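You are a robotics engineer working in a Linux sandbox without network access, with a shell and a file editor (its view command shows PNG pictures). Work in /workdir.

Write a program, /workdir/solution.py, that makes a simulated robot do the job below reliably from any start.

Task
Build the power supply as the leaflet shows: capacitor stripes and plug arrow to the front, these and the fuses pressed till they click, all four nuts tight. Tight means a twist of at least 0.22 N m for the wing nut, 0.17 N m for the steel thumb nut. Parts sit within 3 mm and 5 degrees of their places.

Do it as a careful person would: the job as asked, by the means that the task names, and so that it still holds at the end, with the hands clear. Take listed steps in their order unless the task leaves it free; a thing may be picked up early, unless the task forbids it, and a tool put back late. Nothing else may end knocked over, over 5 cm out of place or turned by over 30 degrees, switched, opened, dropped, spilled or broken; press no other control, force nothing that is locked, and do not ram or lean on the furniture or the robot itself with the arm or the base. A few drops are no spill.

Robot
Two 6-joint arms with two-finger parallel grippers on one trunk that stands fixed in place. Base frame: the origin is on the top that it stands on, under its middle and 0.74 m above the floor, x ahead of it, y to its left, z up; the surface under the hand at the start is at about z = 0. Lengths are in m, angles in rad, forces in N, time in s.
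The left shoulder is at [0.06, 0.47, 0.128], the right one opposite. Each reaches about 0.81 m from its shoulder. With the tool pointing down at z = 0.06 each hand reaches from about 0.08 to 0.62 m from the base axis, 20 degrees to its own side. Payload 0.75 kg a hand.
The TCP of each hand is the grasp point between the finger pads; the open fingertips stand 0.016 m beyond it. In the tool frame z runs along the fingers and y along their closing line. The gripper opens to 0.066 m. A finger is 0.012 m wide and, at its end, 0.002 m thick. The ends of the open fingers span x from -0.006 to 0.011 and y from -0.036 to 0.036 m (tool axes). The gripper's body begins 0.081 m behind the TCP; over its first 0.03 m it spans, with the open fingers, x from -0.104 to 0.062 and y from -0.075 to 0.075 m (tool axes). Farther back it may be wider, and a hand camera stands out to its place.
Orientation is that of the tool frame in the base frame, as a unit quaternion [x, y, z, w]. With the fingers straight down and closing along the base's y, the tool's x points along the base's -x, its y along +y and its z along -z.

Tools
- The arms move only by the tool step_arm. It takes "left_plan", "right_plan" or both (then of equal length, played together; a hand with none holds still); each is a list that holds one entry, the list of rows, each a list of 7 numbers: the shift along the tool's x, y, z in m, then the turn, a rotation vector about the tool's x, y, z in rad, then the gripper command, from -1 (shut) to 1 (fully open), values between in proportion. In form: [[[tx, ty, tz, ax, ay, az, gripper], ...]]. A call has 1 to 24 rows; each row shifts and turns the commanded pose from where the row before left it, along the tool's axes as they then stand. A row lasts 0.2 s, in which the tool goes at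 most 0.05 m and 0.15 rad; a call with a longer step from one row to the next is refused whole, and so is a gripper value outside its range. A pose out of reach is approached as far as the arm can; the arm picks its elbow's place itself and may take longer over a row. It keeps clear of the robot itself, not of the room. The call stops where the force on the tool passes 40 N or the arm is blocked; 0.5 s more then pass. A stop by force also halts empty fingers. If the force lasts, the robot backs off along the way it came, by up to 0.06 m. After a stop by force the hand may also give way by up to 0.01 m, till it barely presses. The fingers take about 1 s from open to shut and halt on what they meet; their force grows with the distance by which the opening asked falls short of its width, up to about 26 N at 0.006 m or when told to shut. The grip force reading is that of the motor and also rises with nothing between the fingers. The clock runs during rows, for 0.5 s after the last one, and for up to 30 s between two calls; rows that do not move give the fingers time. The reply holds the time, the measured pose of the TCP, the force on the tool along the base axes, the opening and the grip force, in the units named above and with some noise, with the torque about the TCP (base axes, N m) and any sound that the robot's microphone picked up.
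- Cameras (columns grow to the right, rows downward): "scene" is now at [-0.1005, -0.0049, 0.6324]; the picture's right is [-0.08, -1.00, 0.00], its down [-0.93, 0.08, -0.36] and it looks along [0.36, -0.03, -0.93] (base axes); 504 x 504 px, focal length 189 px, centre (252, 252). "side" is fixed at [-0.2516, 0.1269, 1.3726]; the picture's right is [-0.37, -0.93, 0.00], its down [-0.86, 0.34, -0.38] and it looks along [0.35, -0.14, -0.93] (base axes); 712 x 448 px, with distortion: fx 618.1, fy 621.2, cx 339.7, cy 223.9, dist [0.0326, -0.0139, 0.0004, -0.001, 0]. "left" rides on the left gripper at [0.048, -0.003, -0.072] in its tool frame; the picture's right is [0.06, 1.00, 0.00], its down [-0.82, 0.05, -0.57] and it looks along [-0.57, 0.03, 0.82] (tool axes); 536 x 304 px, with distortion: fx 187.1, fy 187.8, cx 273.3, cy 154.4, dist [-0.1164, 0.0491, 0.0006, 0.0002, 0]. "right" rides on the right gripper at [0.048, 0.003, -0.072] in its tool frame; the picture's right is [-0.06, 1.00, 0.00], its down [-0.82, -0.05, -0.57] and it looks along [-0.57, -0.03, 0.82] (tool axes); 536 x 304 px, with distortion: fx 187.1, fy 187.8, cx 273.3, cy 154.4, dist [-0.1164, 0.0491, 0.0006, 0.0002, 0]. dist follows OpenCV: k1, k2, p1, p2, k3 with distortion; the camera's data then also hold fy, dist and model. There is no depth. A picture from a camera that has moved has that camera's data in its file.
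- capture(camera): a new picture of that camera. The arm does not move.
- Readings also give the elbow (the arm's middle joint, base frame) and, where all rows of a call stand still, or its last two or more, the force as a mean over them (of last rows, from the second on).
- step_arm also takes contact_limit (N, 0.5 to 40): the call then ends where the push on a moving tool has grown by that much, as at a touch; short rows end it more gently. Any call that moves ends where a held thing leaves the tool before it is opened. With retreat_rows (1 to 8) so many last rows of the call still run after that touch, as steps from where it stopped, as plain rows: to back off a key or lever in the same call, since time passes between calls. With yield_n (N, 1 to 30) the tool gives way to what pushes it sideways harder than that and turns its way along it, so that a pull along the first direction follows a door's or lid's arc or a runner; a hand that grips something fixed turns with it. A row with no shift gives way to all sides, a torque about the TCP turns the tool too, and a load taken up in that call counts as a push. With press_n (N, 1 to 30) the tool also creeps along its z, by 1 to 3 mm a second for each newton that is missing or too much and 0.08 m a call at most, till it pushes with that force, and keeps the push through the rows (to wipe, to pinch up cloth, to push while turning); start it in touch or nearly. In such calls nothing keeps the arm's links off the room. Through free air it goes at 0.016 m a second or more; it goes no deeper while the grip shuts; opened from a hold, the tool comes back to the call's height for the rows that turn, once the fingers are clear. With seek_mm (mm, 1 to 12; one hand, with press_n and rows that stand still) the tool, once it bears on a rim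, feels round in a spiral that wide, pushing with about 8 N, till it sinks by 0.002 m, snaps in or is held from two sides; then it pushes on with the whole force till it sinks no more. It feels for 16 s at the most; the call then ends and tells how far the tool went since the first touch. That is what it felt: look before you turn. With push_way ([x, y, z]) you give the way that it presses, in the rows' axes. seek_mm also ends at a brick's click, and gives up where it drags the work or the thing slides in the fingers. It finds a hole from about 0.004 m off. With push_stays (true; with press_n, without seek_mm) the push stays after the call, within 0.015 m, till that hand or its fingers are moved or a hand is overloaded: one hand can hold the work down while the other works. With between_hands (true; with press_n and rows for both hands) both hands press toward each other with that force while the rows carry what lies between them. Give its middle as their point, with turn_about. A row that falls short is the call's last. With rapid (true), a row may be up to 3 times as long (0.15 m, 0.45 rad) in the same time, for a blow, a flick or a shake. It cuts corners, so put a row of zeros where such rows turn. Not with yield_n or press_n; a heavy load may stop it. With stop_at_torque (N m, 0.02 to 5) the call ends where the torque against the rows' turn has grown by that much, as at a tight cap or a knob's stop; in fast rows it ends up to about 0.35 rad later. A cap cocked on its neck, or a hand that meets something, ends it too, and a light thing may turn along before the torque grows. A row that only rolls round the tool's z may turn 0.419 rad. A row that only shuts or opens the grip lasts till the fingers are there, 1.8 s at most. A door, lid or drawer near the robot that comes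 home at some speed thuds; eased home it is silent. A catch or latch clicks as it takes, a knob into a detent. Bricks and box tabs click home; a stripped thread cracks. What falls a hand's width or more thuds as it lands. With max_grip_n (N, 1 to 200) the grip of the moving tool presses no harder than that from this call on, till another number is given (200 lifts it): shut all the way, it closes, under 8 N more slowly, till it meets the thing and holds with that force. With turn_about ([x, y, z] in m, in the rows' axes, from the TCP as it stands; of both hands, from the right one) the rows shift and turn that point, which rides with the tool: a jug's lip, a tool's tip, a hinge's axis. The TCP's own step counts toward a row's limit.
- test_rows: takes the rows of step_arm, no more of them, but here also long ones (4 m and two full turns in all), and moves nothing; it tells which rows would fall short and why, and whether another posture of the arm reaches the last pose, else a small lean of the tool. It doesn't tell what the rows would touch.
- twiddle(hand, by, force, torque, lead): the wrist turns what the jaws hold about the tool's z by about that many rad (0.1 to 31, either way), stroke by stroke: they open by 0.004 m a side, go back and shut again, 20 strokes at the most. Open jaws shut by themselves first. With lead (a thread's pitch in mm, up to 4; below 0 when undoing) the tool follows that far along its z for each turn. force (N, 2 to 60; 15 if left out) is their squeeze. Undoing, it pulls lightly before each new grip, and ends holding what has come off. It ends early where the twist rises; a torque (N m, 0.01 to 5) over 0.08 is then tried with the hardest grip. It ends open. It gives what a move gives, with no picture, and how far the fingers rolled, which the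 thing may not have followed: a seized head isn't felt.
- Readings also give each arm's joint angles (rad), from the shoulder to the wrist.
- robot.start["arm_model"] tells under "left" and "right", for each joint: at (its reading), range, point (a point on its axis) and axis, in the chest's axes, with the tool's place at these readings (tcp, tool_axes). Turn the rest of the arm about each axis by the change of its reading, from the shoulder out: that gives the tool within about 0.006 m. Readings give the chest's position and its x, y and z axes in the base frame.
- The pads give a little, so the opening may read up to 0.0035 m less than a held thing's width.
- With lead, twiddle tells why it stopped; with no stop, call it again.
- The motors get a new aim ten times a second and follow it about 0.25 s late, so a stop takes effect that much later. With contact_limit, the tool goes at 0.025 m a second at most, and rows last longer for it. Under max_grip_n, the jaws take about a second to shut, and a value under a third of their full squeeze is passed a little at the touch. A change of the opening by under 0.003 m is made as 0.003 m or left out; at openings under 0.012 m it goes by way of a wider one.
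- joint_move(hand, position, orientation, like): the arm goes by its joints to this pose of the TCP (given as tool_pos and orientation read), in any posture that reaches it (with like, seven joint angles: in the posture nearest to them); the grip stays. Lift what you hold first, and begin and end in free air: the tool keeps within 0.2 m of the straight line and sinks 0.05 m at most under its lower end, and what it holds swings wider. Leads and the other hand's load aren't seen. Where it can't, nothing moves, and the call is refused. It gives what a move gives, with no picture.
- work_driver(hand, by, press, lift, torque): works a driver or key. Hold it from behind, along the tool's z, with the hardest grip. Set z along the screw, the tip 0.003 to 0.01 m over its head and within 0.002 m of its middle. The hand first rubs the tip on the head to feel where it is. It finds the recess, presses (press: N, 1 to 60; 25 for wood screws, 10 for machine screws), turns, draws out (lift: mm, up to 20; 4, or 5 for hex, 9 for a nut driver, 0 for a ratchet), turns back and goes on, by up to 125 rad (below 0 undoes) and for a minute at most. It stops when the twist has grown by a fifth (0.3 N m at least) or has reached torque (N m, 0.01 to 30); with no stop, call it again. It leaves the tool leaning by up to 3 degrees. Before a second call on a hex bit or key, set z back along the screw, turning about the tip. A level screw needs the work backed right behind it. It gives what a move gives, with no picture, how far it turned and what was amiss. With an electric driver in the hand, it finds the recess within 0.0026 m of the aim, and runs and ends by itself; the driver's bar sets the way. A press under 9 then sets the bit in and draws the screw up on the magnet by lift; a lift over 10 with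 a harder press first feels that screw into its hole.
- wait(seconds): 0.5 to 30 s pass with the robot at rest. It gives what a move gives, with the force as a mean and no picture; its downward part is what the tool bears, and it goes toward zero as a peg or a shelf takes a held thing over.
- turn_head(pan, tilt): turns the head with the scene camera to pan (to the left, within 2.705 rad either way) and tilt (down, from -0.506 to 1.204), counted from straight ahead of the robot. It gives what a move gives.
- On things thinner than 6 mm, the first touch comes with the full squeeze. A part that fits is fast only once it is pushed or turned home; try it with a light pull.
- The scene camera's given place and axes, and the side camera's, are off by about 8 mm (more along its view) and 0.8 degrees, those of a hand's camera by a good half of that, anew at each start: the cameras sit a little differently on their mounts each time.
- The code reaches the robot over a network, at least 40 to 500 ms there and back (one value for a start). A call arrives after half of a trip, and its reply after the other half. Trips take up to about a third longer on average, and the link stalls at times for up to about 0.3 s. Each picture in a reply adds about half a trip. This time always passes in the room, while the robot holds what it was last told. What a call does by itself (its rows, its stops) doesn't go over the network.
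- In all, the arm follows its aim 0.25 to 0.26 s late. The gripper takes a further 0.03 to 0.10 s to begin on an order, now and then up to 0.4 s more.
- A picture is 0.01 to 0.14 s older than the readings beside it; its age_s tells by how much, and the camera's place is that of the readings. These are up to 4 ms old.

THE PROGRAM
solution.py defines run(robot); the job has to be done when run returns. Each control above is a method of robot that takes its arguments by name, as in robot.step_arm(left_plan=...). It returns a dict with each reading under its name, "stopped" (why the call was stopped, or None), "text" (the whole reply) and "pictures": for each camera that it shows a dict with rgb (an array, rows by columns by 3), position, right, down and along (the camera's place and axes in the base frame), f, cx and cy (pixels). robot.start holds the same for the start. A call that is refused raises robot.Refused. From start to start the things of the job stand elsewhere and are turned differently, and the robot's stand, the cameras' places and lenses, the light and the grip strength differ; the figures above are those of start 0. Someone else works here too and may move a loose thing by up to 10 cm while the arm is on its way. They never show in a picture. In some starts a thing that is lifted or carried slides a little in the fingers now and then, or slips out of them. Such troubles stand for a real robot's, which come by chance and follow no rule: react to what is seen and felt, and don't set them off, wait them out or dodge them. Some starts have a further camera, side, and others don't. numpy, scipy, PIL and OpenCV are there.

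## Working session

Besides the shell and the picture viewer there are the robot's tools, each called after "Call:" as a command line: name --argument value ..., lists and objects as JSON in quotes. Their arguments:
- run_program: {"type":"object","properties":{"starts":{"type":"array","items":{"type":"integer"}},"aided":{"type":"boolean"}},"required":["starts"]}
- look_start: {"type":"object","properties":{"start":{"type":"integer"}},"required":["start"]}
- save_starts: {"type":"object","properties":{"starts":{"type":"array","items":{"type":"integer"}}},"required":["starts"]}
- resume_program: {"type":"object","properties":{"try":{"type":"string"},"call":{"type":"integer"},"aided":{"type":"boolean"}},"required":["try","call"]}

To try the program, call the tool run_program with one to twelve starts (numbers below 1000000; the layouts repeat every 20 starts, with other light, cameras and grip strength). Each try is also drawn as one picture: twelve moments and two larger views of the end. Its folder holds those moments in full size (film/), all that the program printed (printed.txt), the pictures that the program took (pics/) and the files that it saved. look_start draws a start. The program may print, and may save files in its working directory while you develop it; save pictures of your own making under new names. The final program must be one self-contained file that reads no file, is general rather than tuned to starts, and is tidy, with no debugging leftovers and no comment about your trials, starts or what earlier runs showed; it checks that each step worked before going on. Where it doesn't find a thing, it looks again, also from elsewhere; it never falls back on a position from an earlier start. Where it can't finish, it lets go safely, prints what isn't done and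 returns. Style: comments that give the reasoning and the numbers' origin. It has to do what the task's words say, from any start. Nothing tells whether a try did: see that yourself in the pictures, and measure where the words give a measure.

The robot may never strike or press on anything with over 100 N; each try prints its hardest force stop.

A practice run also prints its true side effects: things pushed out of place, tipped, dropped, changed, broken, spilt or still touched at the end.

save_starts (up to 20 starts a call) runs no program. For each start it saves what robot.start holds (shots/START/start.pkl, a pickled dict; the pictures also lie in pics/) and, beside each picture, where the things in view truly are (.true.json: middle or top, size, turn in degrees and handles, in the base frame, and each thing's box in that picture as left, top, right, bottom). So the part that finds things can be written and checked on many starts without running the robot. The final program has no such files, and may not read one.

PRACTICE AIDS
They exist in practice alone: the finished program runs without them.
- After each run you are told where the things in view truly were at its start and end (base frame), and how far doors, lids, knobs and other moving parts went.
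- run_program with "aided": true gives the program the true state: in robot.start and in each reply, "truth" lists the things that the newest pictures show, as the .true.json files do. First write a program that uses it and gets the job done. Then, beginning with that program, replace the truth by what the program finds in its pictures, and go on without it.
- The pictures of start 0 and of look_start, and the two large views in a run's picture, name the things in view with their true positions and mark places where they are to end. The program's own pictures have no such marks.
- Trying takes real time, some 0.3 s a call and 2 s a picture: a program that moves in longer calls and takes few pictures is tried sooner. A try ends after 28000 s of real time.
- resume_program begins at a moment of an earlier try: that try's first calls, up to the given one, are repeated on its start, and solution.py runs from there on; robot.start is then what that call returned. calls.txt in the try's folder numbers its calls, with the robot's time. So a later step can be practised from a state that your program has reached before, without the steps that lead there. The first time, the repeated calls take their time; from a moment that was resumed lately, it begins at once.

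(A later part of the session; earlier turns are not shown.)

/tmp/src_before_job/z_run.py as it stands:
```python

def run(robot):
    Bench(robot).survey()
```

```bash
cd /workdir && cat src/d_view.py src/g_bench.py; cat dev/refind.py
```

```text
# ---------------------------------------------------------------------------------------------
# Pictures.
# ---------------------------------------------------------------------------------------------
class View:
    """One picture with its lens; a hand's picture also keeps the arm's state."""

    def __init__(self, picture, arm=None):
        self.rgb = picture["rgb"].astype(np.float32)
        self.focal = np.array([picture["f"], picture.get("fy", picture["f"])])
        self.centre = np.array([picture["cx"], picture["cy"]]) - 0.5  # pixel middles are whole numbers
        self.bend = picture.get("dist", np.zeros(5))
        axes = np.array([picture["right"], picture["down"], picture["along"]]).T
        self.told = pose(1000 * np.asarray(picture["position"]), turn(turn_of(axes)))
        self.arm, self.fingers = arm, None
        if arm:
            self.joints, self.opening = arm.joints, arm.opening

    def locate(self):
        """Takes the joints from the camera's told place, which is newer than the last readings."""
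        self.joints = self.arm.solve(self.told @ inverse(self.arm.told_mount), self.joints, true=False)
        self.fingers = None

    def pixels(self, points):
        """Where points of the camera's frame lie in the picture (OpenCV's lens model)."""
        k1, k2, p1, p2, k3 = self.bend
        depth = np.maximum(points[..., 2], 1.0)
        x, y = points[..., 0] / depth, points[..., 1] / depth
        r = x * x + y * y
        gain = 1 + r * (k1 + r * (k2 + r * k3))
        bent = [x * gain + 2 * p1 * x * y + p2 * (r + 2 * x * x), y * gain + p1 * (r + 2 * y * y) + 2 * p2 * x * y]
        return np.stack(bent, -1) * self.focal + self.centre

    def colours(self, pixels):
        grid = np.clip(pixels, -9, 9999).astype(np.float32)
        return np.maximum(cv2.remap(self.rgb, grid, None, cv2.INTER_CUBIC, borderMode=cv2.BORDER_REPLICATE), 0)

    def blackness(self, pixels):
        """1 in and beside wide black patches, which mostly are the robot's own arms, and else 0."""
        wide = cv2.erode((self.rgb.max(2) < 55).astype(np.uint8), np.ones((5, 5)))
        return cv2.remap(cv2.dilate(wide, np.ones((13, 13))), pixels.astype(np.float32), None, cv2.INTER_NEAREST)

    @staticmethod
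    def _cell(points):
        """A cell of a 900 x 600 raster without lens bend, in which the fingers' edges are straight."""
        return np.round(points[..., :2] / np.maximum(points[..., 2:], 1.0) * 200 + (450, 300)).astype(np.int32)

    def shows(self, points, pixels):
        """Which points of the camera's frame are inside the picture and clear of the fingers."""
        size = np.array(self.rgb.shape[1::-1])
        clear = (points[..., 2] > 15) & (pixels > 3).all(-1) & (pixels < size - 4).all(-1)
        if self.arm:
            if self.fingers is None:
                self.fingers = np.zeros((600, 900), np.uint8)
                for sign in (1, -1):
                    outline = (FINGER_OUTLINE + Y * self.opening / 2) * (1, sign, 1)
                    corners = [self._cell(carry(inverse(self.arm.mount()), outline))]
                    cv2.fillPoly(self.fingers, corners, 1)
                    cv2.polylines(self.fingers, corners, True, 1, 5)  # the blur reaches 2 px farther
            cell = np.clip(self._cell(points), 0, (899, 599))
            clear &= self.fingers[cell[..., 1], cell[..., 0]] == 0
        return clear

    def edge_offsets(self, pixels, normals, cues, reach):
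        """Per point, how far along its normal the edge with its cue lies, and whether there is one."""
        steps = np.arange(-reach - 2.5, reach + 2.51, 0.5)
        strip = self.colours(pixels[:, None] + normals[:, None] * steps[:, None])
        cue = dot(np.log(strip + 12), cues[:, None])  # 12 grey levels keep the grain of black in bounds
        fall = cue[:, 3:-7] - cue[:, 7:-3]
        sharp = length(strip[:, 4:-6] - strip[:, 6:-4])
        merit = np.maximum(fall, 0) * np.sqrt(sharp) * np.exp(-0.5 * (steps[5:-5] / reach) ** 2)
        best, each = merit.argmax(1), np.arange(len(pixels))
        # To a fraction of a pixel: the centroid of the slope of the colour that changes there.
        near = strip[each[:, None], best[:, None] + np.arange(1, 10)]
        slope = dot(near[:, :-2] - near[:, 2:], unit(near[:, 2] - near[:, 6])[:, None])
        weight = np.maximum(slope - 0.4 * slope.max(1, keepdims=True), 0) + 1e-9
        offset = steps[best + 5] + weight @ np.arange(-1.5, 1.6, 0.5) / weight.sum(1)
        return offset, (fall[each, best] > 0.09) & (slope.max(1) > 7)

    def edge_strengths(self, pixels, normals):
        """Per point, from -1 to 1, how much more the colour changes along its normal than across it.

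        This needs no cue, so it also serves where the background is unknown and metal mirrors it.
        """
        ways = np.stack([normals, normals[:, ::-1] * (1, -1)], 1)
        ahead, behind = (np.log(self.colours(pixels[:, None] + sign * 0.9 * ways) + 12) for sign in (1, -1))
        along, across = length(ahead - behind).T
        return (along - across) / (along + across + 0.4)

# ---------------------------------------------------------------------------------------------
# Finding things.
# ---------------------------------------------------------------------------------------------
# Where each hand looks first: the way from the chassis to the tray's end on its side, and from the
# tray's middle to its back (both 0..1), the TCP's height, the turn toward the chassis and the lean.
# Turns and leans differ widely, since only that tells the errors of the joints from each other.
SURVEY = [(0.15, 0.0, 170, 0.0, 0.0), (0.15, -0.3, 130, -0.6, 0.15), (0.2, 0.3, 120, 0.8, -0.2),
          (0.35, 0.0, 150, 1.5, 0.3), (0.5, 0.5, 120, 0.0, -0.3), (0.5, 0.0, 100, -0.8, 0.0),
          (0.5, -0.55, 100, 0.3, -0.1), (0.8, -0.55, 100, 1.3, 0.0), (0.8, 0.5, 130, 0.6, -0.25),
          (0.8, -0.1, 150, -0.2, 0.1), (0.88, -0.65, 110, 0.0, 0.0)]
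SURVEY_VIEWS = len(SURVEY)
CLEAR_SIGHT = np.array([-0.2, 0.0, 0.98])  # in the tool's frame: the middle of the view beside the fingers
CAMERA_PLACE = np.array([48.0, 0.0, -72.0])
JUST_FOUND = spread(2.0, 0.3, 0.002, 0.15)
TUMBLED = spread(2.0, 2.0, 0.08, 0.08)
BETWEEN_VIEWS = spread(0.4, 0.2, 0.002, 0.01)


class Bench:
    """The robot, and what it sees on the tray."""

    def __init__(self, robot):
        self.robot = robot
        self.arms = [Arm(robot, "left"), Arm(robot, "right")]
        self.world = World(self.arms)
        self.chassis = self.world.add(CHASSIS)
        self.tray = None  # its four corners
        self.decoys = []

    def find_tray(self):
        """The tray is the largest blue patch in the head's picture, and the chassis lies on it."""
        xs, ys = np.arange(60, 700, 3.0), np.arange(-700, 700, 3.0)
        picture = self.robot.start["pictures"]["scene"]
        for pan, tilt in ((0.0, 1.1), (0.4, 0.9), (-0.4, 0.9), (0.0, 1.1)):
            views = [View(picture)]
            colours, covered = self.world.plan_view(views, xs, ys, FLOOR + 5)
            blue = covered & (colours @ WARM < -0.3) & (colours @ (Z - Y) > 0.13)
            blue = cv2.morphologyEx(blue.astype(np.uint8), cv2.MORPH_CLOSE, np.ones((9, 9)))
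            outlines = cv2.findContours(blue, cv2.RETR_EXTERNAL, cv2.CHAIN_APPROX_SIMPLE)[0]
            if outlines:
                corners = cv2.boxPoints(cv2.minAreaRect(max(outlines, key=cv2.contourArea)))
                self.tray = corners[:, ::-1] * 3.0 + (xs[0], ys[0])
                for _, frame in self.world.candidates(views, CHASSIS, self.tray, FLOOR + CHASSIS.rests[0], 1):
                    return frame
            self.robot.turn_head(pan=pan, tilt=tilt)
            picture = self.robot.capture(camera="scene")["pictures"]["scene"]
        raise Failed("the tray with the chassis was not found")

    def view_from(self, arm, point, height, yaw, lean=0.0):
        """Brings a hand's camera over a point of the tray. Gives its picture in a list, empty if out of reach."""
        axes = turn(Z * yaw) @ turn(-Y * lean) @ DOWN
        eye, ray = axes @ CAMERA_PLACE + Z * height, axes @ CLEAR_SIGHT
        hit = eye + ray * (FLOOR - eye[2]) / ray[2]
        target = pose((*(point[:2] - hit[:2]), height), axes)
        try:
            path = arm.path([target], 40)
        except Failed:
            return []
        arm.follow(path, rest=1)
        return [arm.look()]

    def survey(self):
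        """Looks over the tray with both hands, which finds the parts and the arms' errors together."""
        world, frame = self.world, self.find_tray()
        extent = carry(inverse(frame), np.c_[self.tray, np.zeros(4)])
        left, right = self.arms
        ends = {left: extent[:, 1].max(), right: extent[:, 1].min()}
        self.parking = {arm: pose(carry(frame, (-20, 0.85 * end, 170)), DOWN) for arm, end in ends.items()}
        left.move(self.parking[left])
        views = []
        for arm in (right, left):
            for out, back, height, yaw, lean in SURVEY:
                point = carry(frame, (back * extent[:, 0].max(), out * ends[arm], 0))
                views += self.view_from(arm, point, height, heading(frame) - np.sign(ends[arm]) * yaw, lean)
        self.chassis.pose = frame
        # The errors are too large for one linear step, so the pictures are gone through again and
        # again, each time from the result before: by the chassis alone, with the big parts, with all.
        for kinds in ([], [], LOOSE_KINDS[:6], LOOSE_KINDS[6:]):
            for kind in kinds:
                things = [world.add(kind) for _ in range(kind.count)]
                self.search(things, views, self.upright_guesses(views, kind, self.tray))
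            world.reset(self.chassis.slot, spread(12, 0, 0, 0.04))
            for arm in self.arms:
                world.reset(arm.slot, ERROR_SPREAD)
            for thing in world.things[1:]:
                world.reset(thing.slot, JUST_FOUND)
            confirmed = [view.arm for view in views if world.observe(view)[self.chassis]]
            TRACE('pass', self, views, confirmed)
            if min(confirmed.count(arm) for arm in self.arms) < 3:
                raise Failed("the hands' cameras did not make out the chassis")
        self.tray = carry(self.chassis.pose, extent)[:, :2]

    def fit(self, views, kind, frame, deviations=JUST_FOUND):
        """Fits one pose to the nearest pictures in turn. Gives it with the share of its edge points that agree."""
        world, cov, counts = self.world, np.diag(deviations ** 2), []
        others = world.solids()
        for view in sorted(views, key=lambda view: length(world.camera(view)[:3, 3] - frame[:3, 3])):
            prior = cov + np.diag(BETWEEN_VIEWS ** 2)
            solids = [np.concatenate(pair) for pair in zip(others, world.solids_of(kind, frame))]
            sight = world.sight(view, kind, frame, prior, solids) if len(counts) < 5 else None
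            if sight:
                stiffness = np.linalg.inv(prior)
                fits = sight.share > 0.4 and sight.step @ stiffness @ sight.step < 16
                counts.append((sight.agreeing * fits, sight.expected))
                if fits:
                    frame, cov = nudged(frame, sight.step), np.linalg.inv(sight.information + stiffness)
        return frame, np.divide(*np.sum([(0, 5), *counts], 0))

    def upright_guesses(self, views, kind, area):
        """(kind, bonus, pose, deviations) where its marks show on a holder or the floor, and no known thing is."""
        column = np.arange(-6, 30, 3)[:, None] * Z
        for rest in kind.rests:
            yield from [(kind, 0.3 * min(score, 1) + 0.1 * (rest == kind.rests[0]), frame, JUST_FOUND)
                        for score, frame in self.world.candidates(views, kind, area, FLOOR + rest, kind.count + 14)
                        if self.world.clearance(frame[:3, 3] + column) > 2][:kind.count + 5]

    def tumbled_guesses(self, views, kind, area):
        """The same for a thing that has fallen, and may lie aslant on top of others."""
        rough = [entry for height in np.arange(0, CAPACITOR.top, 3 + kind.radius / 12)
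                 for entry in self.world.candidates(views, kind, area, FLOOR + height, 6, 0.15)
                 if self.room(kind, entry[1]) > 0.7]
        places = []
        for score, frame in sorted(rough, key=lambda entry: -entry[0]):
            if len(places) < 4 and all(length(frame[:2, 3] - place) > 6 + kind.radius / 4 for place in places):
                places.append(frame[:2, 3])
                yield kind, 0.3 * min(score, 1) - 0.1, self.world.tumbled(views, kind, frame), TUMBLED

    def tipped_guesses(self, views, kind, area):
        """The same for a part that has tipped over. Its ends look much alike, so it is tried both ways round."""
        for tipped in (other for other in RIGHTED if other.name == kind.name):
            for _, bonus, frame, deviations in self.upright_guesses(views, tipped, area):
                yield from [(tipped, bonus - 0.03, spun(frame, spin), deviations) for spin in (0, np.pi)]

    def search(self, things, views, guesses):
        """Gives lost things of one kind the guesses at which their edges fit best."""
        found = []
        for kind, bonus, frame, deviations in guesses:
            if kind is CAPACITOR:  # its stripe is a notch in a thin rim, told only from the exact middle
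                middle = self.fit(views, kind, frame, deviations)[0][:3, 3]
                frame = [*self.world.candidates(views, kind, middle[None, :2], middle[2], 1), (0, frame)][0][1]
            frame, share = self.fit(views, kind, frame, deviations)
            TRACE('candidate', kind, bonus, share, frame)
            # With height and tilt free, edges that belong to other things can make up two thirds.
            least = max(0.45 + 0.1 * self.misses(frame), 0.68 * (deviations is TUMBLED))
            apart = frame[2, 3] > FLOOR - 2 and self.room(kind, frame) > 0.85 * kind.solids[-1, 3:6].min() - 0.6
            if share > least and apart:
                found.append((share + bonus - 0.2 * self.misses(frame), frame, deviations, kind))
        for thing in things:
            if found:
                _, frame, deviations, thing.kind = max(found, key=lambda entry: entry[0])
                self.world.put(thing, frame, deviations)
                found = [entry for entry in found if length(entry[1][:2, 3] - frame[:2, 3]) > thing.kind.radius]

    def room(self, kind, frame):
        """How far the middle of a thing at this pose is from all known ones."""
        return self.world.clearance(carry(frame, kind.solids[-1:, :3]))

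    def misses(self, frame):
        """How often a thing has seemed to be at this place and wasn't."""
        return sum(length(frame[:3, 3] - place) < 5 for place in self.decoys)
"""the present search on the stored searches (states/*.finds); prints those that differ from the truth"""
import sys;sys.path.insert(0,'/workdir/dev')
from fallen import *
import copy,glob
sq=np.array([[1, 1], [1, -1], [-1, -1], [-1, 1]])
def load_find(D):
    class R:start=D['start']
    b=Job(R);restore(b,copy.deepcopy(D['state']));V=[]
    for d in D['views']:
        v=View.__new__(View);v.__dict__.update(d);v.rgb=v.rgb.astype(np.float32);v.arm=b.arms[d['arm']=='right'];V.append(v)
    return b,b.world.things[D['index']],V
def get(run,n):return next(D for D in pickle.load(open(f'/workdir/states/{run}.finds','rb')) if D['n']==n)
if __name__=='__main__':
  for f in sys.argv[1:]:
    last=None
    for D in pickle.load(open(f'/workdir/states/{f}.finds','rb')):
        b,t,V=load_find(D);first=last is None or length(last-t.last_place)>0;last=t.last_place
        spot=t.last_place if first else np.mean([b.world.camera(v)[:3,3] for v in V],0)+(35,0,0)
        w=V,t.kind,spot[:2]+120*sq;cand=[];HOOKS['candidate']=lambda *a:cand.append(a)
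        b.search([t],V,[*b.upright_guesses(*w),*(b.tumbled_guesses(*w) if t.kind is not CAPACITOR else []),*b.tipped_guesses(*w)])
        shift=b.chassis.pose[:3,3]-(265.8,-15.3,14)
        if t.pose is None:r='none'
        else:
            c=carry(t.pose,t.kind.top/2*Z)-shift;m=[(k,x) for k,x in D['true'].items() if length(c-k)<9];tilt=0 if t.kind not in RIGHTED else 90 if t.kind.period else 180
            r='ok' if m and (abs(m[0][1]-tilt)<60 or t.kind is SPACER and m[0][1]==180) else f'WRONG {c.round()} {tilt} '+str([(round(a[1],2),round(a[2],2)) for a in cand if a[3] is t.pose])
        if r!='ok' and (first or r!='none') or r=='ok' and D['found'] is None:print(f,D['n'],t.kind.name,r.replace('np.float64',''),{k:x for k,x in D['true'].items() if x},flush=True)
```

```bash
cd /workdir && cat src/h_hands.py
```

```text
# ---------------------------------------------------------------------------------------------
# Taking and carrying.
# ---------------------------------------------------------------------------------------------
JUST_PLACED = spread(0.6, 0.5, 0.01, 0.03)
JOLT = spread(0.3, 0.0, 0.0, 0.002)  # the chassis has some play in its corner brackets
ON_TARGET = np.array([1.4, 2.2, 2.0])  # how far open fingers may be off, along the tool's axes
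# Places along the tool's x: the middles of the pads and of the fingertips, and as near to the
# wrist's axis as the pads still hold a nut.
MID_PAD, MID_TIP, NEAR_AXIS = 1.5, 2.0, 0.7
STOOP = 0.7  # rad; a lean by this, and one the other way by the rest of a right angle, leave 20 mm under the hand
EMPTY = 1.2  # an opening under this holds nothing: the thinnest parts measure 3 mm, and the pads give 1.3


def hand_points(opening):
    """Points under the gripper's rail, bracket and camera, and on the fingers, which grow toward their roots."""
    points = [(x, y, -81) for x in (-25, 0, 25) for y in range(-75, 76, 25)]
    for x, z in ((-104, -115), (-100, -92), (-75, -88), (-50, -84), (50, -68), (62, -80), (62, -105)):
        points += [(x, y, z) for y in (-22, 0, 22)]
    for rise in (0, 4, 8, 14, 20, 28, 36, 44, 52, 70):
        for x in np.linspace(-2.5 - 0.38 * rise, 7 + 0.25 * rise, 4):
            for y in np.linspace(0, 2.5 + 0.47 * rise, 3) + opening / 2:
                points += [(x, y, TIP - rise), (x, -y, TIP - rise)]
    return np.array(points)


def spins(period):
    """The turns about z that leave a thing of this period as it was."""
    return np.arange(0, 2 * np.pi - 0.01, period or np.pi / 12)


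def pinch(frame, angle, tips, ahead):
    """The upright tool with its fingertips so high over a frame's origin, which lies so far along the tool's x."""
    return pose(frame[:3, 3], turn(Z * angle)) @ pose((ahead, 0, tips + TIP), DOWN)


class Grip:
    """A way to take a thing: how deep, how far round its axis, and how far leaning about the pads' middle."""

    def __init__(self, kind, tips, spin, lean):
        self.kind, self.tips, self.spin, self.lean = kind, tips, spin, lean
        self.opening = min(kind.width + 14, 66)

    def on(self, frame):
        """The tool's pose on a thing with this pose."""
        # A nut has to turn about the wrist's axis, and a fuse's cradle leaves just room for the fingertips.
        ahead = {WING_NUT: NEAR_AXIS, THUMB_NUT: NEAR_AXIS, FUSE: MID_TIP}.get(self.kind, MID_PAD)
        return spun(frame, self.spin) @ pose((self.tips + 4.5) * Z, turn(self.lean)) @ pinch(pose(), 0, -4.5, ahead)

    def alike(self, frame):
        """Of the poses in which the thing looks the same as in this one, the one that is square to the tool."""
        return frame if self.kind.period > np.pi else spun(frame, self.spin) @ pose(axes=turn(self.lean * X))


class Hands(Bench):
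    """Finds, takes, carries and lets go. One arm works at a time, while the other keeps to its end of the tray."""

    def __init__(self, robot):
        super().__init__(robot)
        self.view, self.seen = None, {}  # its newest picture, and which things this shows where expected
        self.held = None
        self.span = 0.0  # the opening with which the held thing was taken
        self.vain = []  # the tool's poses at which the fingers have not got hold, since they last did
        self.stands = []  # (kind, pose) of all that was taken from a holder, which stays behind

    def use_arm_at(self, point):
        arm = self.arms[int(carry(inverse(self.chassis.pose), point)[1] < 0)]
        if arm is not self.arm:
            self.park()
            self.arm = arm

    def park(self):
        self.travel(self.parking[self.arm], 66)

    def look(self):
        self.view = self.arm.look()
        self.seen = self.world.observe(self.view)
        TRACE('look', self, self.view, self.seen)

    def height_seen(self, thing, heights, lead=0.06):
        """By which of these heights a thing has to be raised to fit the newest picture, and how well it then does.

        In doubt it has stayed: another height has to score more by this lead.
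        """
        frame = thing.where(self.view.joints)
        scores = self.world.matches(self.view, thing, [raised(frame, height) for height in heights])
        best = np.argmax(scores - lead * np.minimum(abs(heights) / 2, 1))
        TRACE('say', '  height', thing.kind.name, heights[best], scores[best], scores[np.argmin(abs(heights))])
        return heights[best], scores[best]

    def find(self, thing):
        """Looks for a lost thing from several sides: round its last place first, then all over the tray."""
        ends = [self.parking[arm][:3, 3] for arm in sorted(self.arms, key=lambda arm: arm is not self.arm)]
        middle = self.chassis.pose[:3, 3]
        spots = [middle + share * (end - middle) for end in ends for share in (0.6, 1.0)]
        square = np.array([[1, 1], [1, -1], [-1, -1], [-1, 1]])
        for spot in spots if thing.last_place is None else [thing.last_place, *spots]:
            self.use_arm_at(spot)
            self.rise(110)
            self.arm.set_opening(66, wait=False)
            centre = np.array([np.clip(spot[0], middle[0] - 30, middle[0] + 30), spot[1], 0])
            views = [view for x, y, yaw in ((0, 50, -0.9), (-50, 0, 0), (50, 0, 0), (0, -50, 0.9))
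                     for view in self.view_from(self.arm, centre + (x, y, 0), 110, yaw)]
            for view in views:
                self.world.observe(view)
            if views:
                where = views, thing.kind, spot[:2] + 120 * square
                guesses = *self.upright_guesses(*where), *self.tumbled_guesses(*where), *self.tipped_guesses(*where)
                self.search([thing], views, guesses)
            TRACE('say', 'FIND', thing.kind.name, thing.kind in RIGHTED and ('TIPPED', thing.kind.top), spot, thing.pose is not None and (thing.pose[:3, 3], turn_of(thing.pose[:3, :3]) * 57.3))
            if thing.pose is not None:
                return
        raise Failed(f"the {thing.kind.name} was not found")

    def merit(self, tool, opening, without):
        """How good a pose is for the hand: first room for the fingers, then a wrist near its usual roll."""
        try:
            elbow, roll = self.arm.posture(tool)[[2, 5]]
            self.arm.posture(raised(tool, 50))
        except Failed:
            return -np.inf
        if elbow > 2.6:  # from 2.65 on, the robot holds the hand back from its own shoulder
            return -np.inf
        points = carry(tool, hand_points(opening))
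        room = min(self.world.clearance(points, without), 8) - max(FLOOR - 1.5 - points[:, 2].min(), 0)
        return room - abs(heading(tool @ pose(axes=DOWN))) - 20 * max(abs(roll) - 2.6, 0)

    def go(self, *targets, step):
        """Moves through free air. A call that ends short with nothing in the way is taken up again."""
        for _ in range(3):
            if self.arm.move(*targets, step=step):
                return
            if self.arm.reply["stopped"]:
                raise Failed(f"the hand was {self.arm.reply['stopped']}")
        raise Failed("the hand fell short of its goal")

    def rise(self, height):
        tool = self.arm.tool()
        if tool[2, 3] < height - 2:
            self.go(raised(tool, height - tool[2, 3]), step=15)

    def travel(self, target, opening=None):
        """Up, across and down, with hand and load over all that stands between."""
        start, held = self.arm.tool(), [self.held] if self.held else []
        points = np.vstack([hand_points(66), *(carry(t.pose, t.kind.edges[:, :3] * (1, 1, 0)) for t in held)])
        line = np.linspace(start[:3, 3], target[:3, 3], 2 + int(length(target[:2, 3] - start[:2, 3]) / 10))
        # The tallest loose part may have been moved since it was seen, so the way is never lower than that.
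        height = FLOOR + CAPACITOR.top + 12 + points[:, 2].max()
        while height < 150 and min(self.world.clearance(points @ end[:3, :3].T + (x, y, height), held)
                                   for x, y, _ in line for end in (start, target)) < 12:
            height += 8
        self.rise(height)
        if opening:
            self.arm.set_opening(opening, wait=False)
        # The corner is given twice, so that the trailing arm doesn't cut it.
        self.go(*[raised(target, height - target[2, 3])] * (2 if target[2, 3] < height - 1 else 0), target, step=25)

    def approach(self, target):
        """Brings the open fingers down to the pose that a function gives from the newest pictures.

        The joints stick too much for small corrections, so a miss is mended by coming down anew.
        """
        arm, bias = self.arm, np.zeros(3)
        for attempt in range(6):
            miss = (inverse(target()) @ arm.tool())[:3, 3]
            TRACE('say', '  approach', attempt, miss)
            if (abs(miss) < ON_TARGET * (1 + 0.15 * attempt * (attempt > 2))).all():
                return
            if attempt and miss[2] < -8 and arm.touches():
                break
            if attempt:
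                bias -= np.clip(target()[:3, :3] @ miss / 2, -1, 1)
            goal = pose(bias) @ target()
            self.go(*[backed(goal, 8)] * (2 if miss[2] > -8 else 0), goal, step=4.5)
            self.look()
        raise Failed("the fingers did not get into place")

    def shut(self, kind):
        """Tells whether the fingers then span the kind's width, less what the pads give."""
        self.arm.set_opening(0)
        self.arm.relax()
        self.span = self.arm.opening
        return abs(self.span - (kind.width - 1.3)) < 2.4

    def write_off(self, thing, reason):
        """Notes that a thing has to be looked for anew, and rather somewhere else.

        A mounted one counts as gone only if the fingers have shut on nothing.
        """
        if not thing.mounted or self.arm.opening < EMPTY:
            self.decoys.append(thing.pose[:3, 3])
            thing.lose()
        raise Failed(reason)

    def confirm(self, thing):
        """Makes sure by the newest picture that a loose thing is where it is thought to be.

        In dim light a part that is there may score 0.2, so less is asked where a search has found it again.
        """
        score = self.world.matches(self.view, thing, [thing.pose])[0]
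        TRACE('say', '  confirm', self.seen[thing], score)
        if not (self.seen[thing] or thing.mounted or score > 0.25 - 0.12 * self.misses(thing.pose)):
            self.write_off(thing, f"the {thing.kind.name} is no longer where it was")

    def grip_merit(self, grip, thing):
        """A grip that has just failed counts less: something unknown may be in the fingers' way."""
        tool = grip.on(thing.pose)
        repeats = sum(length((tool - old)[:3, 3]) < 8 and abs(tool[:, 1] @ old[:, 1]) > 0.8 for old in self.vain)
        return self.merit(tool, grip.opening, [thing]) - 5 * repeats

    def best_grip(self, thing, goal):
        """The grip that leaves most room for the hand, at the thing's goal too. It leans only where it has to."""
        kind = thing.kind
        on_holder = thing.last_place is None and thing.pose[2, 3] > FLOOR + kind.rests[0] - 2
        tips = kind.tips if on_holder else max(kind.tips, -kind.rests[-1] - 1)  # they just touch what it lies on

        def merit(grip):
            there = [self.merit(grip.on(spun(goal, spin)), kind.width + 6, [thing])
                     for spin in spins(kind.period)] if kind.period else [0]
            return max(there) + self.grip_merit(grip, thing) - 6 * (kind is CAPACITOR and abs(np.sin(grip.spin)) > 0.1)

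        # A capacitor can be taken from any side, though best with its stripe clear of the fingers.
        sides = spins(0 if kind is CAPACITOR else kind.period and np.pi)
        # The pads stay flat on the thing in a lean about their closing line, or about a fuse's own axis.
        ways = (X, Y) if kind is FUSE else (Y,)
        for leans in [[0 * Z], *([size * way, -size * way] for way in ways for size in (0.1, 0.2, 0.3))]:
            grip = max((Grip(kind, tips, spin, lean) for spin in sides for lean in leans), key=merit)
            if merit(grip) > -np.inf:
                TRACE('say', '  grip', grip.spin, grip.lean, merit(grip), self.arm.posture(grip.on(thing.pose))[2])
                return grip
        self.write_off(thing, f"the {kind.name} is out of reach")

    def pick(self, thing, grip):
        arm, kind, world = self.arm, thing.kind, self.world
        self.travel(backed(grip.on(thing.pose), kind.top - grip.tips + 20), grip.opening)
        self.look()
        self.confirm(thing)
        self.vain.append(grip.on(thing.pose))
        self.approach(lambda: grip.on(thing.pose))
        self.confirm(thing)
        if not self.shut(kind):
            self.write_off(thing, f"the fingers missed the {kind.name}")
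        self.vain.clear()
        if kind is SPACER or len(kind.rests) > 1:
            self.stands.append((kind, thing.pose))

        # The fingers centre what they take, and square it if it has flat sides; a picture tells the rest.
        held = inverse(arm.tool()) @ grip.alike(thing.pose)
        held[1, 3] = 0
        squared = kind in (BOARD, PLUG, FUSE)
        if squared:
            held = spun(held, wrapped(heading(held), np.pi))
        tilt = max(0.005, *np.sqrt(np.diag(world.cov)[thing.slot][3:5]))
        world.put(thing, held, np.array([0.5, 0.2, 0.1, tilt, tilt, 0.01 if squared else 0.07]), arm)
        self.held, thing.mounted = thing, False
        self.look()
        world.measure(self.view, thing)
        TRACE('say', '  taken', self.span, held[:3, 3], thing.pose[:3, 3])
        arm.push = -3.0 if kind is TRANSFORMER else 0.0  # its weight
        self.go(raised(arm.tool(), 25), step=4)
        self.check_hold()
        world.doubt(thing, spread(0.1, 0.2, 0.004, 0.005))
        world.measure(self.view, thing)
        TRACE('say', '  lifted', arm.opening, thing.pose[:3, 3], turn_of(held[:3, :3].T @ thing.pose[:3, :3]) * 57.3)

    def check_grip(self):
        if abs(self.arm.opening - self.span) > 1.8:
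            raise Failed(f"the {self.held.kind.name} slipped")

    def check_hold(self):
        """Makes sure that the thing is still held, and sees how it has slid in the fingers."""
        thing = self.held
        self.check_grip()
        self.look()
        tips = thing.pose[2, 3] - TIP
        overlap = thing.kind.solids[-1, [2, 5]].sum() - tips  # of the fingers with the solid that they span
        heights = np.arange(max(5, tips // 2), min(1.5 - overlap, -1), -0.5)
        # Thin steel and glass show so faintly in the fingers that by chance a wrong height leads by up to 0.12.
        rise, score = self.height_seen(thing, heights, 0.16 if thing.kind in (WING_NUT, FUSE) else 0.06)
        if score > 0.15 and abs(rise) > 0.7:
            thing.pose = raised(thing.pose, -rise)
        if thing.kind is CAPACITOR:  # it can twist as well, and neither the pads nor its ring square it
            self.world.doubt(thing, spread(0.05, 0.5, 0.002, 0.12))
            self.world.measure(self.view, thing)
            TRACE('say', '  twist', heading(thing.pose) * 57.3, thing.pose[:3, 3])

    def comes_up(self):
        """Tries the held thing with a light pull, about 10 N. If it is fast, the hand comes back down."""
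        start = self.arm.tool()
        self.arm.move(raised(start, 6), step=2.5)
        fast = self.arm.tugs()
        TRACE('say', '  pull', self.arm.force[2], self.arm.tool()[2, 3] - start[2, 3])
        if fast:
            self.arm.move(start, step=2.5)
            self.world.jolt(JOLT)
        return not fast

    def let_go(self, frame):
        """Opens by little, since neighbours are near, and backs off upward."""
        arm, thing = self.arm, self.held
        self.world.put(thing, frame, JUST_PLACED)
        self.held, arm.push = None, 0.0
        arm.set_opening(arm.opening + 8.5)
        self.go(raised(arm.tool(), frame[2, 3] + thing.kind.top + 16 + TIP - arm.tool()[2, 3]), step=6)

    def step_down(self, target, height, end, stride):
        """One step toward a pose, from so high over it to 2.5 mm under the end. False if something is in the way.

        The arm yields 1 mm to some 1.3 to 3 N, so a short step only touches what it meets.
        """
        start, goal = self.arm.tool()[2, 3], max(height - stride, end - 2.5)
        self.arm.move(raised(target, goal), step=stride / 2.4)
        return start - self.arm.tool()[2, 3] > 0.4 * (height - goal) or not self.arm.touches()

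    def touch_down(self, target):
        """Down toward a pose till something is met, or to just under it."""
        for _ in range(12):
            height = self.arm.tool()[2, 3] - target[2, 3]
            if height < -1.5 or not self.step_down(target, height, -1.5, 4):
                return

    def free_spot(self):
        """Where the held thing can be laid down: the board on its stand, all else on bare floor near by."""
        thing, here = self.held, self.held.where()
        if thing.kind is BOARD:
            return next(frame for kind, frame in self.stands if kind is BOARD)
        outline = self.tray.astype(np.float32)

        def merit(spot):
            room = min(cv2.pointPolygonTest(outline, tuple(spot), True) - 15,
                       length(spot - self.arm.points[1, :2]) - 190,  # nearer the shoulder, the elbow is at its end
                       self.world.clearance(np.array([[*spot, FLOOR + 10]]), [thing]),
                       *(length(spot - frame[:2, 3]) - kind.radius for kind, frame in self.stands))
            return min(room - thing.kind.radius, 14) - length(spot - here[:2, 3]) / 50

        def ease(frame):
            tools = [frame @ inverse(thing.pose)]
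            if thing.kind in RIGHTED:  # it will be taken again, for its next quarter turn
                tools.append(Grip(thing.kind, thing.kind.tips, 0, STOOP * Y).on(frame))
            return merit(frame[:2, 3]) + 2 * min(self.merit(tool, thing.kind.width + 14, [thing]) for tool in tools)

        side = np.sign(self.parking[self.arm][1, 3] - self.chassis.pose[1, 3])
        spots = carry(self.chassis.pose, [(x, side * y, 0) for x in range(-96, 97, 8) for y in range(140, 380, 8)])
        spots = sorted(spots[:, :2], key=merit, reverse=True)[:160:10]
        return max((pose((*spot, FLOOR + thing.kind.rests[-1]), turn(Z * spin))
                    for spot in spots for spin in spins(np.pi / 6)), key=ease)

    def lay_down(self):
        target = self.free_spot() @ inverse(self.held.pose)
        self.go(raised(self.arm.tool(), 10), step=4)
        self.travel(raised(target, 25))
        self.touch_down(target)
        TRACE('say', '  laid', self.held.where()[:3, 3], turn_of(self.held.where()[:3, :3]) * 57.3, self.merit(target, 30, [self.held]), self.arm.joints, self.arm.force)

    def turn_up(self, thing):
        """Gives a tipped part a quarter turn: the hand takes it leaning one way, and lays it down leaning the other.

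        From where the leaning hand has no room, the part is only moved away.
        """
        kind = thing.kind
        grips = [Grip(kind, kind.tips, spin, STOOP * Y) for spin in spins(kind.period)]
        grip = max(grips, key=lambda grip: self.grip_merit(grip, thing))
        TRACE('say', 'TURN UP', self.grip_merit(grip, thing), grip.spin)
        if self.grip_merit(grip, thing) > 1:
            self.pick(thing, grip)
            thing.kind = RIGHTED[kind]
            thing.pose = thing.pose @ pose(kind.top / 2 * Z, turn(Y * np.pi / 2)) @ pose(-thing.kind.top / 2 * Z)
        else:
            self.pick(thing, self.best_grip(thing, thing.pose))
        self.lay_down()
        self.let_go(thing.where())
        thing.lose()

    def free_hand(self):
        """After a mishap: lays down what the fingers still hold, and takes them out of the way."""
        arm, thing = self.arm, self.held
        arm.relax(rest=5)  # fingers that have lost their thing take a second to meet
        TRACE('say', 'free hand', arm.opening)
        if thing and arm.opening > EMPTY:
            if self.comes_up():  # what is stuck is left there, or the chassis would come along
                self.lay_down()
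            self.let_go(thing.where())
        else:
            arm.set_opening(arm.opening + 10)
        if thing:
            self.held = None
            thing.lose()
        self.rise(110)
```

```bash
cd /workdir && cat src/i_job.py src/z_run.py
```

```text
# ---------------------------------------------------------------------------------------------
# The job.
# ---------------------------------------------------------------------------------------------
class Seat:
    """A part's place on the chassis or the board. Its entry is the height over it at which the two first meet."""

    def __init__(self, kind, base, place, entry, angle=0.0):
        self.kind, self.base, self.place, self.entry = kind, base, pose(place, turn(Z * angle)), entry


def leaflet():
    """All seats, in the leaflet's order. The heights are the thicknesses of the parts below, added up."""
    studs = [(x, y + BOARD_PLACE[1], top) for (x, y), top in zip(CORNERS, STUD_TOPS)]
    on_board = BOARD_PLACE[2] + BOARD_TOP
    return [
        *(Seat(kind, CHASSIS, (x, y, z), BOLT_TOP - z)
          for kind, z in ((PAD, 0), (TRANSFORMER, 3), (DISC, 30.6), (WING_NUT, 33.7)) for x, y in BOLTS),
        *(Seat(SPACER, CHASSIS, (x, y, 0), top) for x, y, top in studs),
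        Seat(BOARD, CHASSIS, BOARD_PLACE, max(STUD_TOPS) - BOARD_PLACE[2]),
        *(Seat(THUMB_NUT, CHASSIS, (x, y, on_board), top - on_board) for x, y, top in studs[:2]),
        *(Seat(FUSE, BOARD, (x, y, 9), 6, np.pi / 2) for x, y in FUSE_CLIPS),
        *(Seat(CAPACITOR, BOARD, (x, y, BOARD_TOP), 4.5) for x, y in CAPACITOR_RINGS),
        Seat(PLUG, BOARD, (*PLUG_SOCKET, BOARD_TOP), 7)]


SKEW = np.radians(5)  # allowed by the task
TIGHT = {WING_NUT: 0.22, THUMB_NUT: 0.17}  # N m, from the task
# The turn after which a nut offers the same grip again (two wings, ten flats), and the opening
# with which the fingers pass round it.
REGRIP = {WING_NUT: (np.pi, 44), THUMB_NUT: (np.pi / 5, 33)}
STROKE = (-2.85, 1.6)  # rad; the wrist's range is 3.05 either way, and the rest is kept for tightening
RUN_DOWN = 38.0  # rad; either nut takes six turns from the thread's start to its seat
SNUG = 0.12  # N m; three times what the wrist's friction reads
# How high a push fit stands over its seat before the click, and from where down it is surely in its guide.
PUSH_FITS = {FUSE: (3.0, 4.8), CAPACITOR: (1.1, 3.2), PLUG: (1.5, 5.9)}


class Job(Hands):
    """Mounts the parts one by one."""

    def __init__(self, robot):
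        super().__init__(robot)
        self.seats = leaflet()  # those still empty; the first is being worked on
        self.spin = 0.0  # which of its like ways round the held part is to go in

    def build(self):
        self.survey()
        while self.seats:
            self.mount(next(t for t in self.world.things if t.kind is self.seats[0].kind and not t.mounted))
            self.seats.pop(0)

    def mount(self, thing):
        """Takes a part to its seat and makes it fast; after a mishap, begins again from where the part then is."""
        fit = self.start_nut if thing.kind in TIGHT else self.press_in if thing.kind in PUSH_FITS else self.slip_on
        fitted = False
        TRACE('say', '=====', thing.kind.name)
        for _ in range(8):
            if thing.pose is None:
                self.find(thing)
            try:
                if not fitted:
                    self.use_arm_at(thing.pose[:3, 3])
                    if thing.kind in RIGHTED:
                        self.turn_up(thing)
                        continue
                    self.pick(thing, self.best_grip(thing, self.seat()))
                    fit(thing)
                    fitted = True
                if thing.kind in TIGHT:
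                    self.screw_down(thing)
                return
            except Failed as mishap:
                print(f"Trying again: {mishap}")
                TRACE('say', 'MISHAP', mishap)
                self.recover()
        raise Failed(f"the {thing.kind.name} could not be fitted")

    def recover(self):
        try:
            self.free_hand()
        except Failed:  # the thing may slip out while it is being laid down
            self.free_hand()

    # Bringing a part to its seat

    def base(self):
        return next(thing for thing in self.world.things if thing.kind is self.seats[0].base)

    def seat(self):
        return self.base().pose @ self.seats[0].place

    def target(self, height=0.0):
        """The tool's pose with the held part so high over its seat."""
        return raised(spun(self.seat(), self.spin), height) @ inverse(self.held.pose)

    def offset(self):
        """Where the held part is, counted from its seat."""
        return self.held.where()[:3, 3] - self.seat()[:3, 3]

    def skew(self, thing):
        """How far a part is turned from its seat."""
        return abs(heading(inverse(spun(self.seat(), self.spin)) @ thing.where()))

    def bring(self, thing):
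        """Carries the held part to just over its entry."""
        arm, entry = self.arm, self.seats[0].entry

        def merit(spin):
            tool = spun(self.seat(), spin) @ inverse(thing.pose)
            if thing.kind in TIGHT:  # wound back, for a long first stroke
                return -abs(arm.clockwise * wrapped(arm.solve(tool, arm.joints)[5]) - STROKE[0] - 0.1)
            return self.merit(tool, thing.kind.width + 6, [thing, self.base()])

        self.spin = max(spins(0 if thing.kind in TIGHT else thing.kind.period), key=merit)
        arm.clicked = False
        self.travel(self.target(entry + 20))
        self.check_hold()
        if self.seen[self.base()] is False and thing.kind is not BOARD:  # the board hides what is under it
            self.world.jolt(12 * JOLT)  # something may have pushed the chassis
            self.look()
            TRACE('say', '  BASE NOT SEEN', self.seen[self.base()])
        self.go(self.target(entry + 4), step=3)
        self.check_hold()
        TRACE('say', '  over', self.seen[self.base()], self.offset())

    def lower(self, end, enough, within=np.inf):
        """Lowers the held part to so high over its seat; a click, or a stall under the second height, counts as well.

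        The joints stop with half a mm of scatter, which is about the play. So a part that stalls,
        or ends farther aside than it may, is lifted and comes down again: first against its
        miss, then also on a spiral round the aim, in case that is off.
        """
        entry, bias = self.seats[0].entry, np.zeros(3)
        for attempt in range(14):
            aside = 0.45 * np.sqrt(max(attempt - 2, 0)) * turn(Z * 2.4 * attempt) @ X
            for _ in range(20):
                height = self.offset()[2]
                # Past the threads' starts and steps, in the top 11 mm, the strides are longer.
                sank = self.step_down(pose(bias + aside) @ self.target(), height, end, 4 if height > entry - 11 else 8)
                TRACE('say', '  lower', attempt, self.offset(), self.arm.force.round(), '' if sank else 'STALL')
                self.check_grip()
                if not sank or self.offset()[2] < end + 1:
                    break
            miss = self.offset() - aside
            if self.arm.clicked or miss[2] < enough and abs(miss[:2]).max() < within + 0.1 * attempt:
                return
            bias[:2] -= np.clip(miss[:2] / 2, -0.6, 0.6)
            self.lift(5)
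        raise Failed(f"the {self.held.kind.name} did not go down to its seat")

    def lift(self, height):
        self.arm.move(self.target(min(self.offset()[2], self.seats[0].entry + 1) + height), step=2.5)
        self.world.jolt(JOLT / 2)
        self.check_hold()

    def leave(self, thing, height=0.0):
        """Lets go of the part at its seat, and looks that it has neither jammed nor come up with the fingers."""
        self.let_go(raised(spun(self.seat(), self.spin), height))
        thing.mounted = True
        self.world.jolt(JOLT)
        self.look()
        frames = [raised(thing.pose, rise) for rise in np.arange(-2, self.seats[0].entry + 3)]
        scores = self.world.matches(self.view, thing, frames)
        TRACE('say', '  left', self.seen.get(thing), scores[:5].max(), scores[5:].max(), (inverse(self.seat()) @ thing.pose)[:3, 3])
        if scores[5:].max() > scores[:5].max() + 0.2:  # by chance, a wrong height leads by 0.1 at the most
            thing.pose = frames[scores.argmax()]
            raise Failed(f"the {thing.kind.name} did not stay down")

    def slip_on(self, thing):
        """Threads a part on its bolt or studs. The thin ones slide down the last mm, where the fingertips end."""
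        self.bring(thing)
        under = TIP - thing.pose[2, 3]
        end = under + 1.5 if under > -1.5 else 0
        self.lower(end, end + 2.5)
        self.leave(thing)

    # Push fits

    def bear(self, target, forces):
        """Pushes down toward a pose, harder each time, till it clicks or the hand slides past the pose."""
        arm = self.arm
        for force in forces:
            if arm.clicked or arm.tool()[2, 3] < target[2, 3] - 2:
                break
            arm.push = force
            arm.move(raised(target, arm.tool()[2, 3] - target[2, 3] - 1), rest=2)
            TRACE('say', '  bear', arm.push, (arm.tool() - target)[:3, 3], arm.force.round())
        arm.relax()

    def press_in(self, thing):
        """Pushes a part home in the fingers and, if it slides in these before it clicks, with their tips."""
        arm, kind = self.arm, thing.kind
        proud, guided = PUSH_FITS[kind]
        self.bring(thing)
        for _ in range(4):
            # The clips' end stops leave a fuse little play, and it tilts in the fingers rather than stall.
            self.lower(proud, guided, 0.6 if kind is FUSE else np.inf)
            if kind is CAPACITOR:  # after its click it can't be turned, so its stripe gets a last look
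                self.check_hold()
                if self.skew(thing) > SKEW / 2:
                    self.lift(3)
                    continue
            self.bear(self.target(), (7, 12) if kind is FUSE else (10, 15, 20, 25))  # a fuse slides at 12 N
            if arm.clicked or kind is FUSE:
                break
            self.check_hold()
            if self.offset()[2] < proud + 2:
                break
            self.lift(6)
        else:
            raise Failed(f"the {kind.name} did not go into its socket")
        self.leave(thing, 0 if arm.clicked else proud)
        if not arm.clicked:
            arm.set_opening(0)
            top = pinch(self.seat(), heading(arm.tool()) + np.pi, kind.top + 0.5, MID_TIP)
            for forces in ((16, 23, 30), (22, 29, 35)):  # the task's push fits take 25 N at the most
                self.go(raised(top, proud + 3), step=4)
                self.touch_down(top)
                self.bear(top, forces)
                self.go(raised(top, 15), step=5)
                if arm.clicked:
                    self.world.put(thing, spun(self.seat(), self.spin), JUST_PLACED)
                    return
            self.world.doubt(thing, JUST_FOUND)
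            raise Failed(f"the {kind.name} did not click")

    # Nuts

    def start_nut(self, nut):
        """Sets a nut on its thread and gives it a first stroke under a light push."""
        arm = self.arm
        self.bring(nut)
        for _ in range(4):
            # It rests on the thread's start (4.9 or 6.1 mm up) or on the chamfer (6.9), give or take 1.3.
            self.lower(-3, 8.2)
            arm.move(self.target(self.offset()[2] - 2))
            start = arm.wound()
            free = arm.roll(STROKE[1] - start, stop_at_torque=SNUG)
            TRACE('say', '  first stroke', free, self.offset(), arm.torque[2], arm.opening, arm.force.round())
            self.check_grip()
            # It has caught if it is now well under the chamfer; in doubt, a pull tells.
            if free and (self.offset()[2] < 6.0 or not self.comes_up()):
                self.world.put(nut, raised(self.seat(), self.offset()[2]), JUST_PLACED)
                self.held, nut.mounted = None, True
                return
            arm.roll(start - arm.wound())
            self.lift(6)
        raise Failed(f"the {nut.kind.name} did not catch its thread")

    def regrip(self, nut, limit, ahead):
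        """Lets go of the nut, rolls back toward that limit and takes it again, squarely and low."""
        arm = self.arm
        period, opening = REGRIP[nut.kind]
        back = max((arm.wound() - limit) // period, 0) * period
        for _ in range(4):
            arm.set_opening(opening)
            arm.roll(-back)
            self.world.jolt(JOLT / 2)
            angle = heading(arm.tool()) + np.pi
            self.approach(lambda: pinch(self.seat(), angle, 3.5, ahead))
            if self.shut(nut.kind):
                return
            TRACE('say', '  MISGRIP', self.span)
            back = 0.8 * np.sign(arm.wound() + 1.5)  # it met the wings
        raise Failed(f"the fingers found no hold on the {nut.kind.name}")

    def is_down(self, nut):
        """Whether a picture shows the nut in the fingers on its seat."""
        nut.pose = pose(self.seat()[:3, 3], turn(Z * heading(self.arm.tool())))
        self.look()
        return self.height_seen(nut, np.arange(-1, 7, 0.5))[0] < 2.5

    def screw_down(self, nut):
        """Runs a nut down stroke by stroke, and tightens it."""
        arm, turned, idle = self.arm, STROKE[1] - STROKE[0], [0.04]
        # The twist aimed at is well over the one asked for; it is lowered only if the grip can't bear it.
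        margins = [1.45, 1.3, 1.2, 1.12]
        arm.relax()
        for _ in range(24):
            self.regrip(nut, STROKE[0], 1.0)
            start = arm.wound()
            free = arm.roll(STROKE[1] - start, stop_at_torque=SNUG)
            turned += arm.wound() - start
            TRACE('say', '  stroke', turned, free, carry(inverse(arm.tool()), self.seat()[:3, 3]), arm.torque[2], self.span, arm.opening, arm.force.round())
            if free:
                idle.append(arm.torque[2])
            elif self.is_down(nut) or turned > 0.85 * RUN_DOWN:
                self.regrip(nut, 0.0, 2.2)  # nearer the pads' edge, the twist would squeeze the nut out
                if self.tighten(np.clip(np.median(idle), 0.03, 0.1) + margins.pop(0) * TIGHT[nut.kind]):
                    arm.set_opening(REGRIP[nut.kind][1])
                    self.go(raised(arm.tool(), 30), step=6)
                    self.world.jolt(2 * JOLT)
                    self.look()
                    return
                if not margins:
                    break
        raise Failed(f"the {nut.kind.name} did not come tight")

    def tighten(self, twist):
        """Turns on in small steps till the wrist reads this twist. False if the grip gives way first.

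        The seat takes up some 0.05 N m per step. A wing nut's hub slips at about 0.15 N m, and
        half a rad later the fingers bear on the wings.
        """
        arm = self.arm
        for _ in range(17):
            arm.roll(0.08, rest=1)
            readings = [arm.torque[2]]
            while len(readings) < 3 and np.mean(readings) > twist - 0.02:  # one reading is off by 0.025 N m
                arm.send([], rest=1)
                readings.append(arm.torque[2])
            TRACE('say', '  tighten', twist, np.array(readings), arm.opening, carry(inverse(arm.tool()), self.seat()[:3, 3]))
            if abs(arm.opening - self.span) > 1.6:
                break
            if np.mean(readings) > twist:
                return True
        return False


def run(robot):
    job = Job(robot)
    try:
        job.build()
        job.park()
        print("The power supply is built.")
    except (Failed, robot.Refused) as reason:
        print(f"Stopped: {reason}. Not done: {', '.join(seat.kind.name for seat in job.seats) or 'parking the hands'}.")
        TRACE('say', 'STOPPED', traceback.format_exc())
        if job.chassis.pose is not None:
            try:
                job.recover()
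                job.park()
            except (Failed, robot.Refused) as further:
                print(f"The hand stays where it is: {further}.")
```

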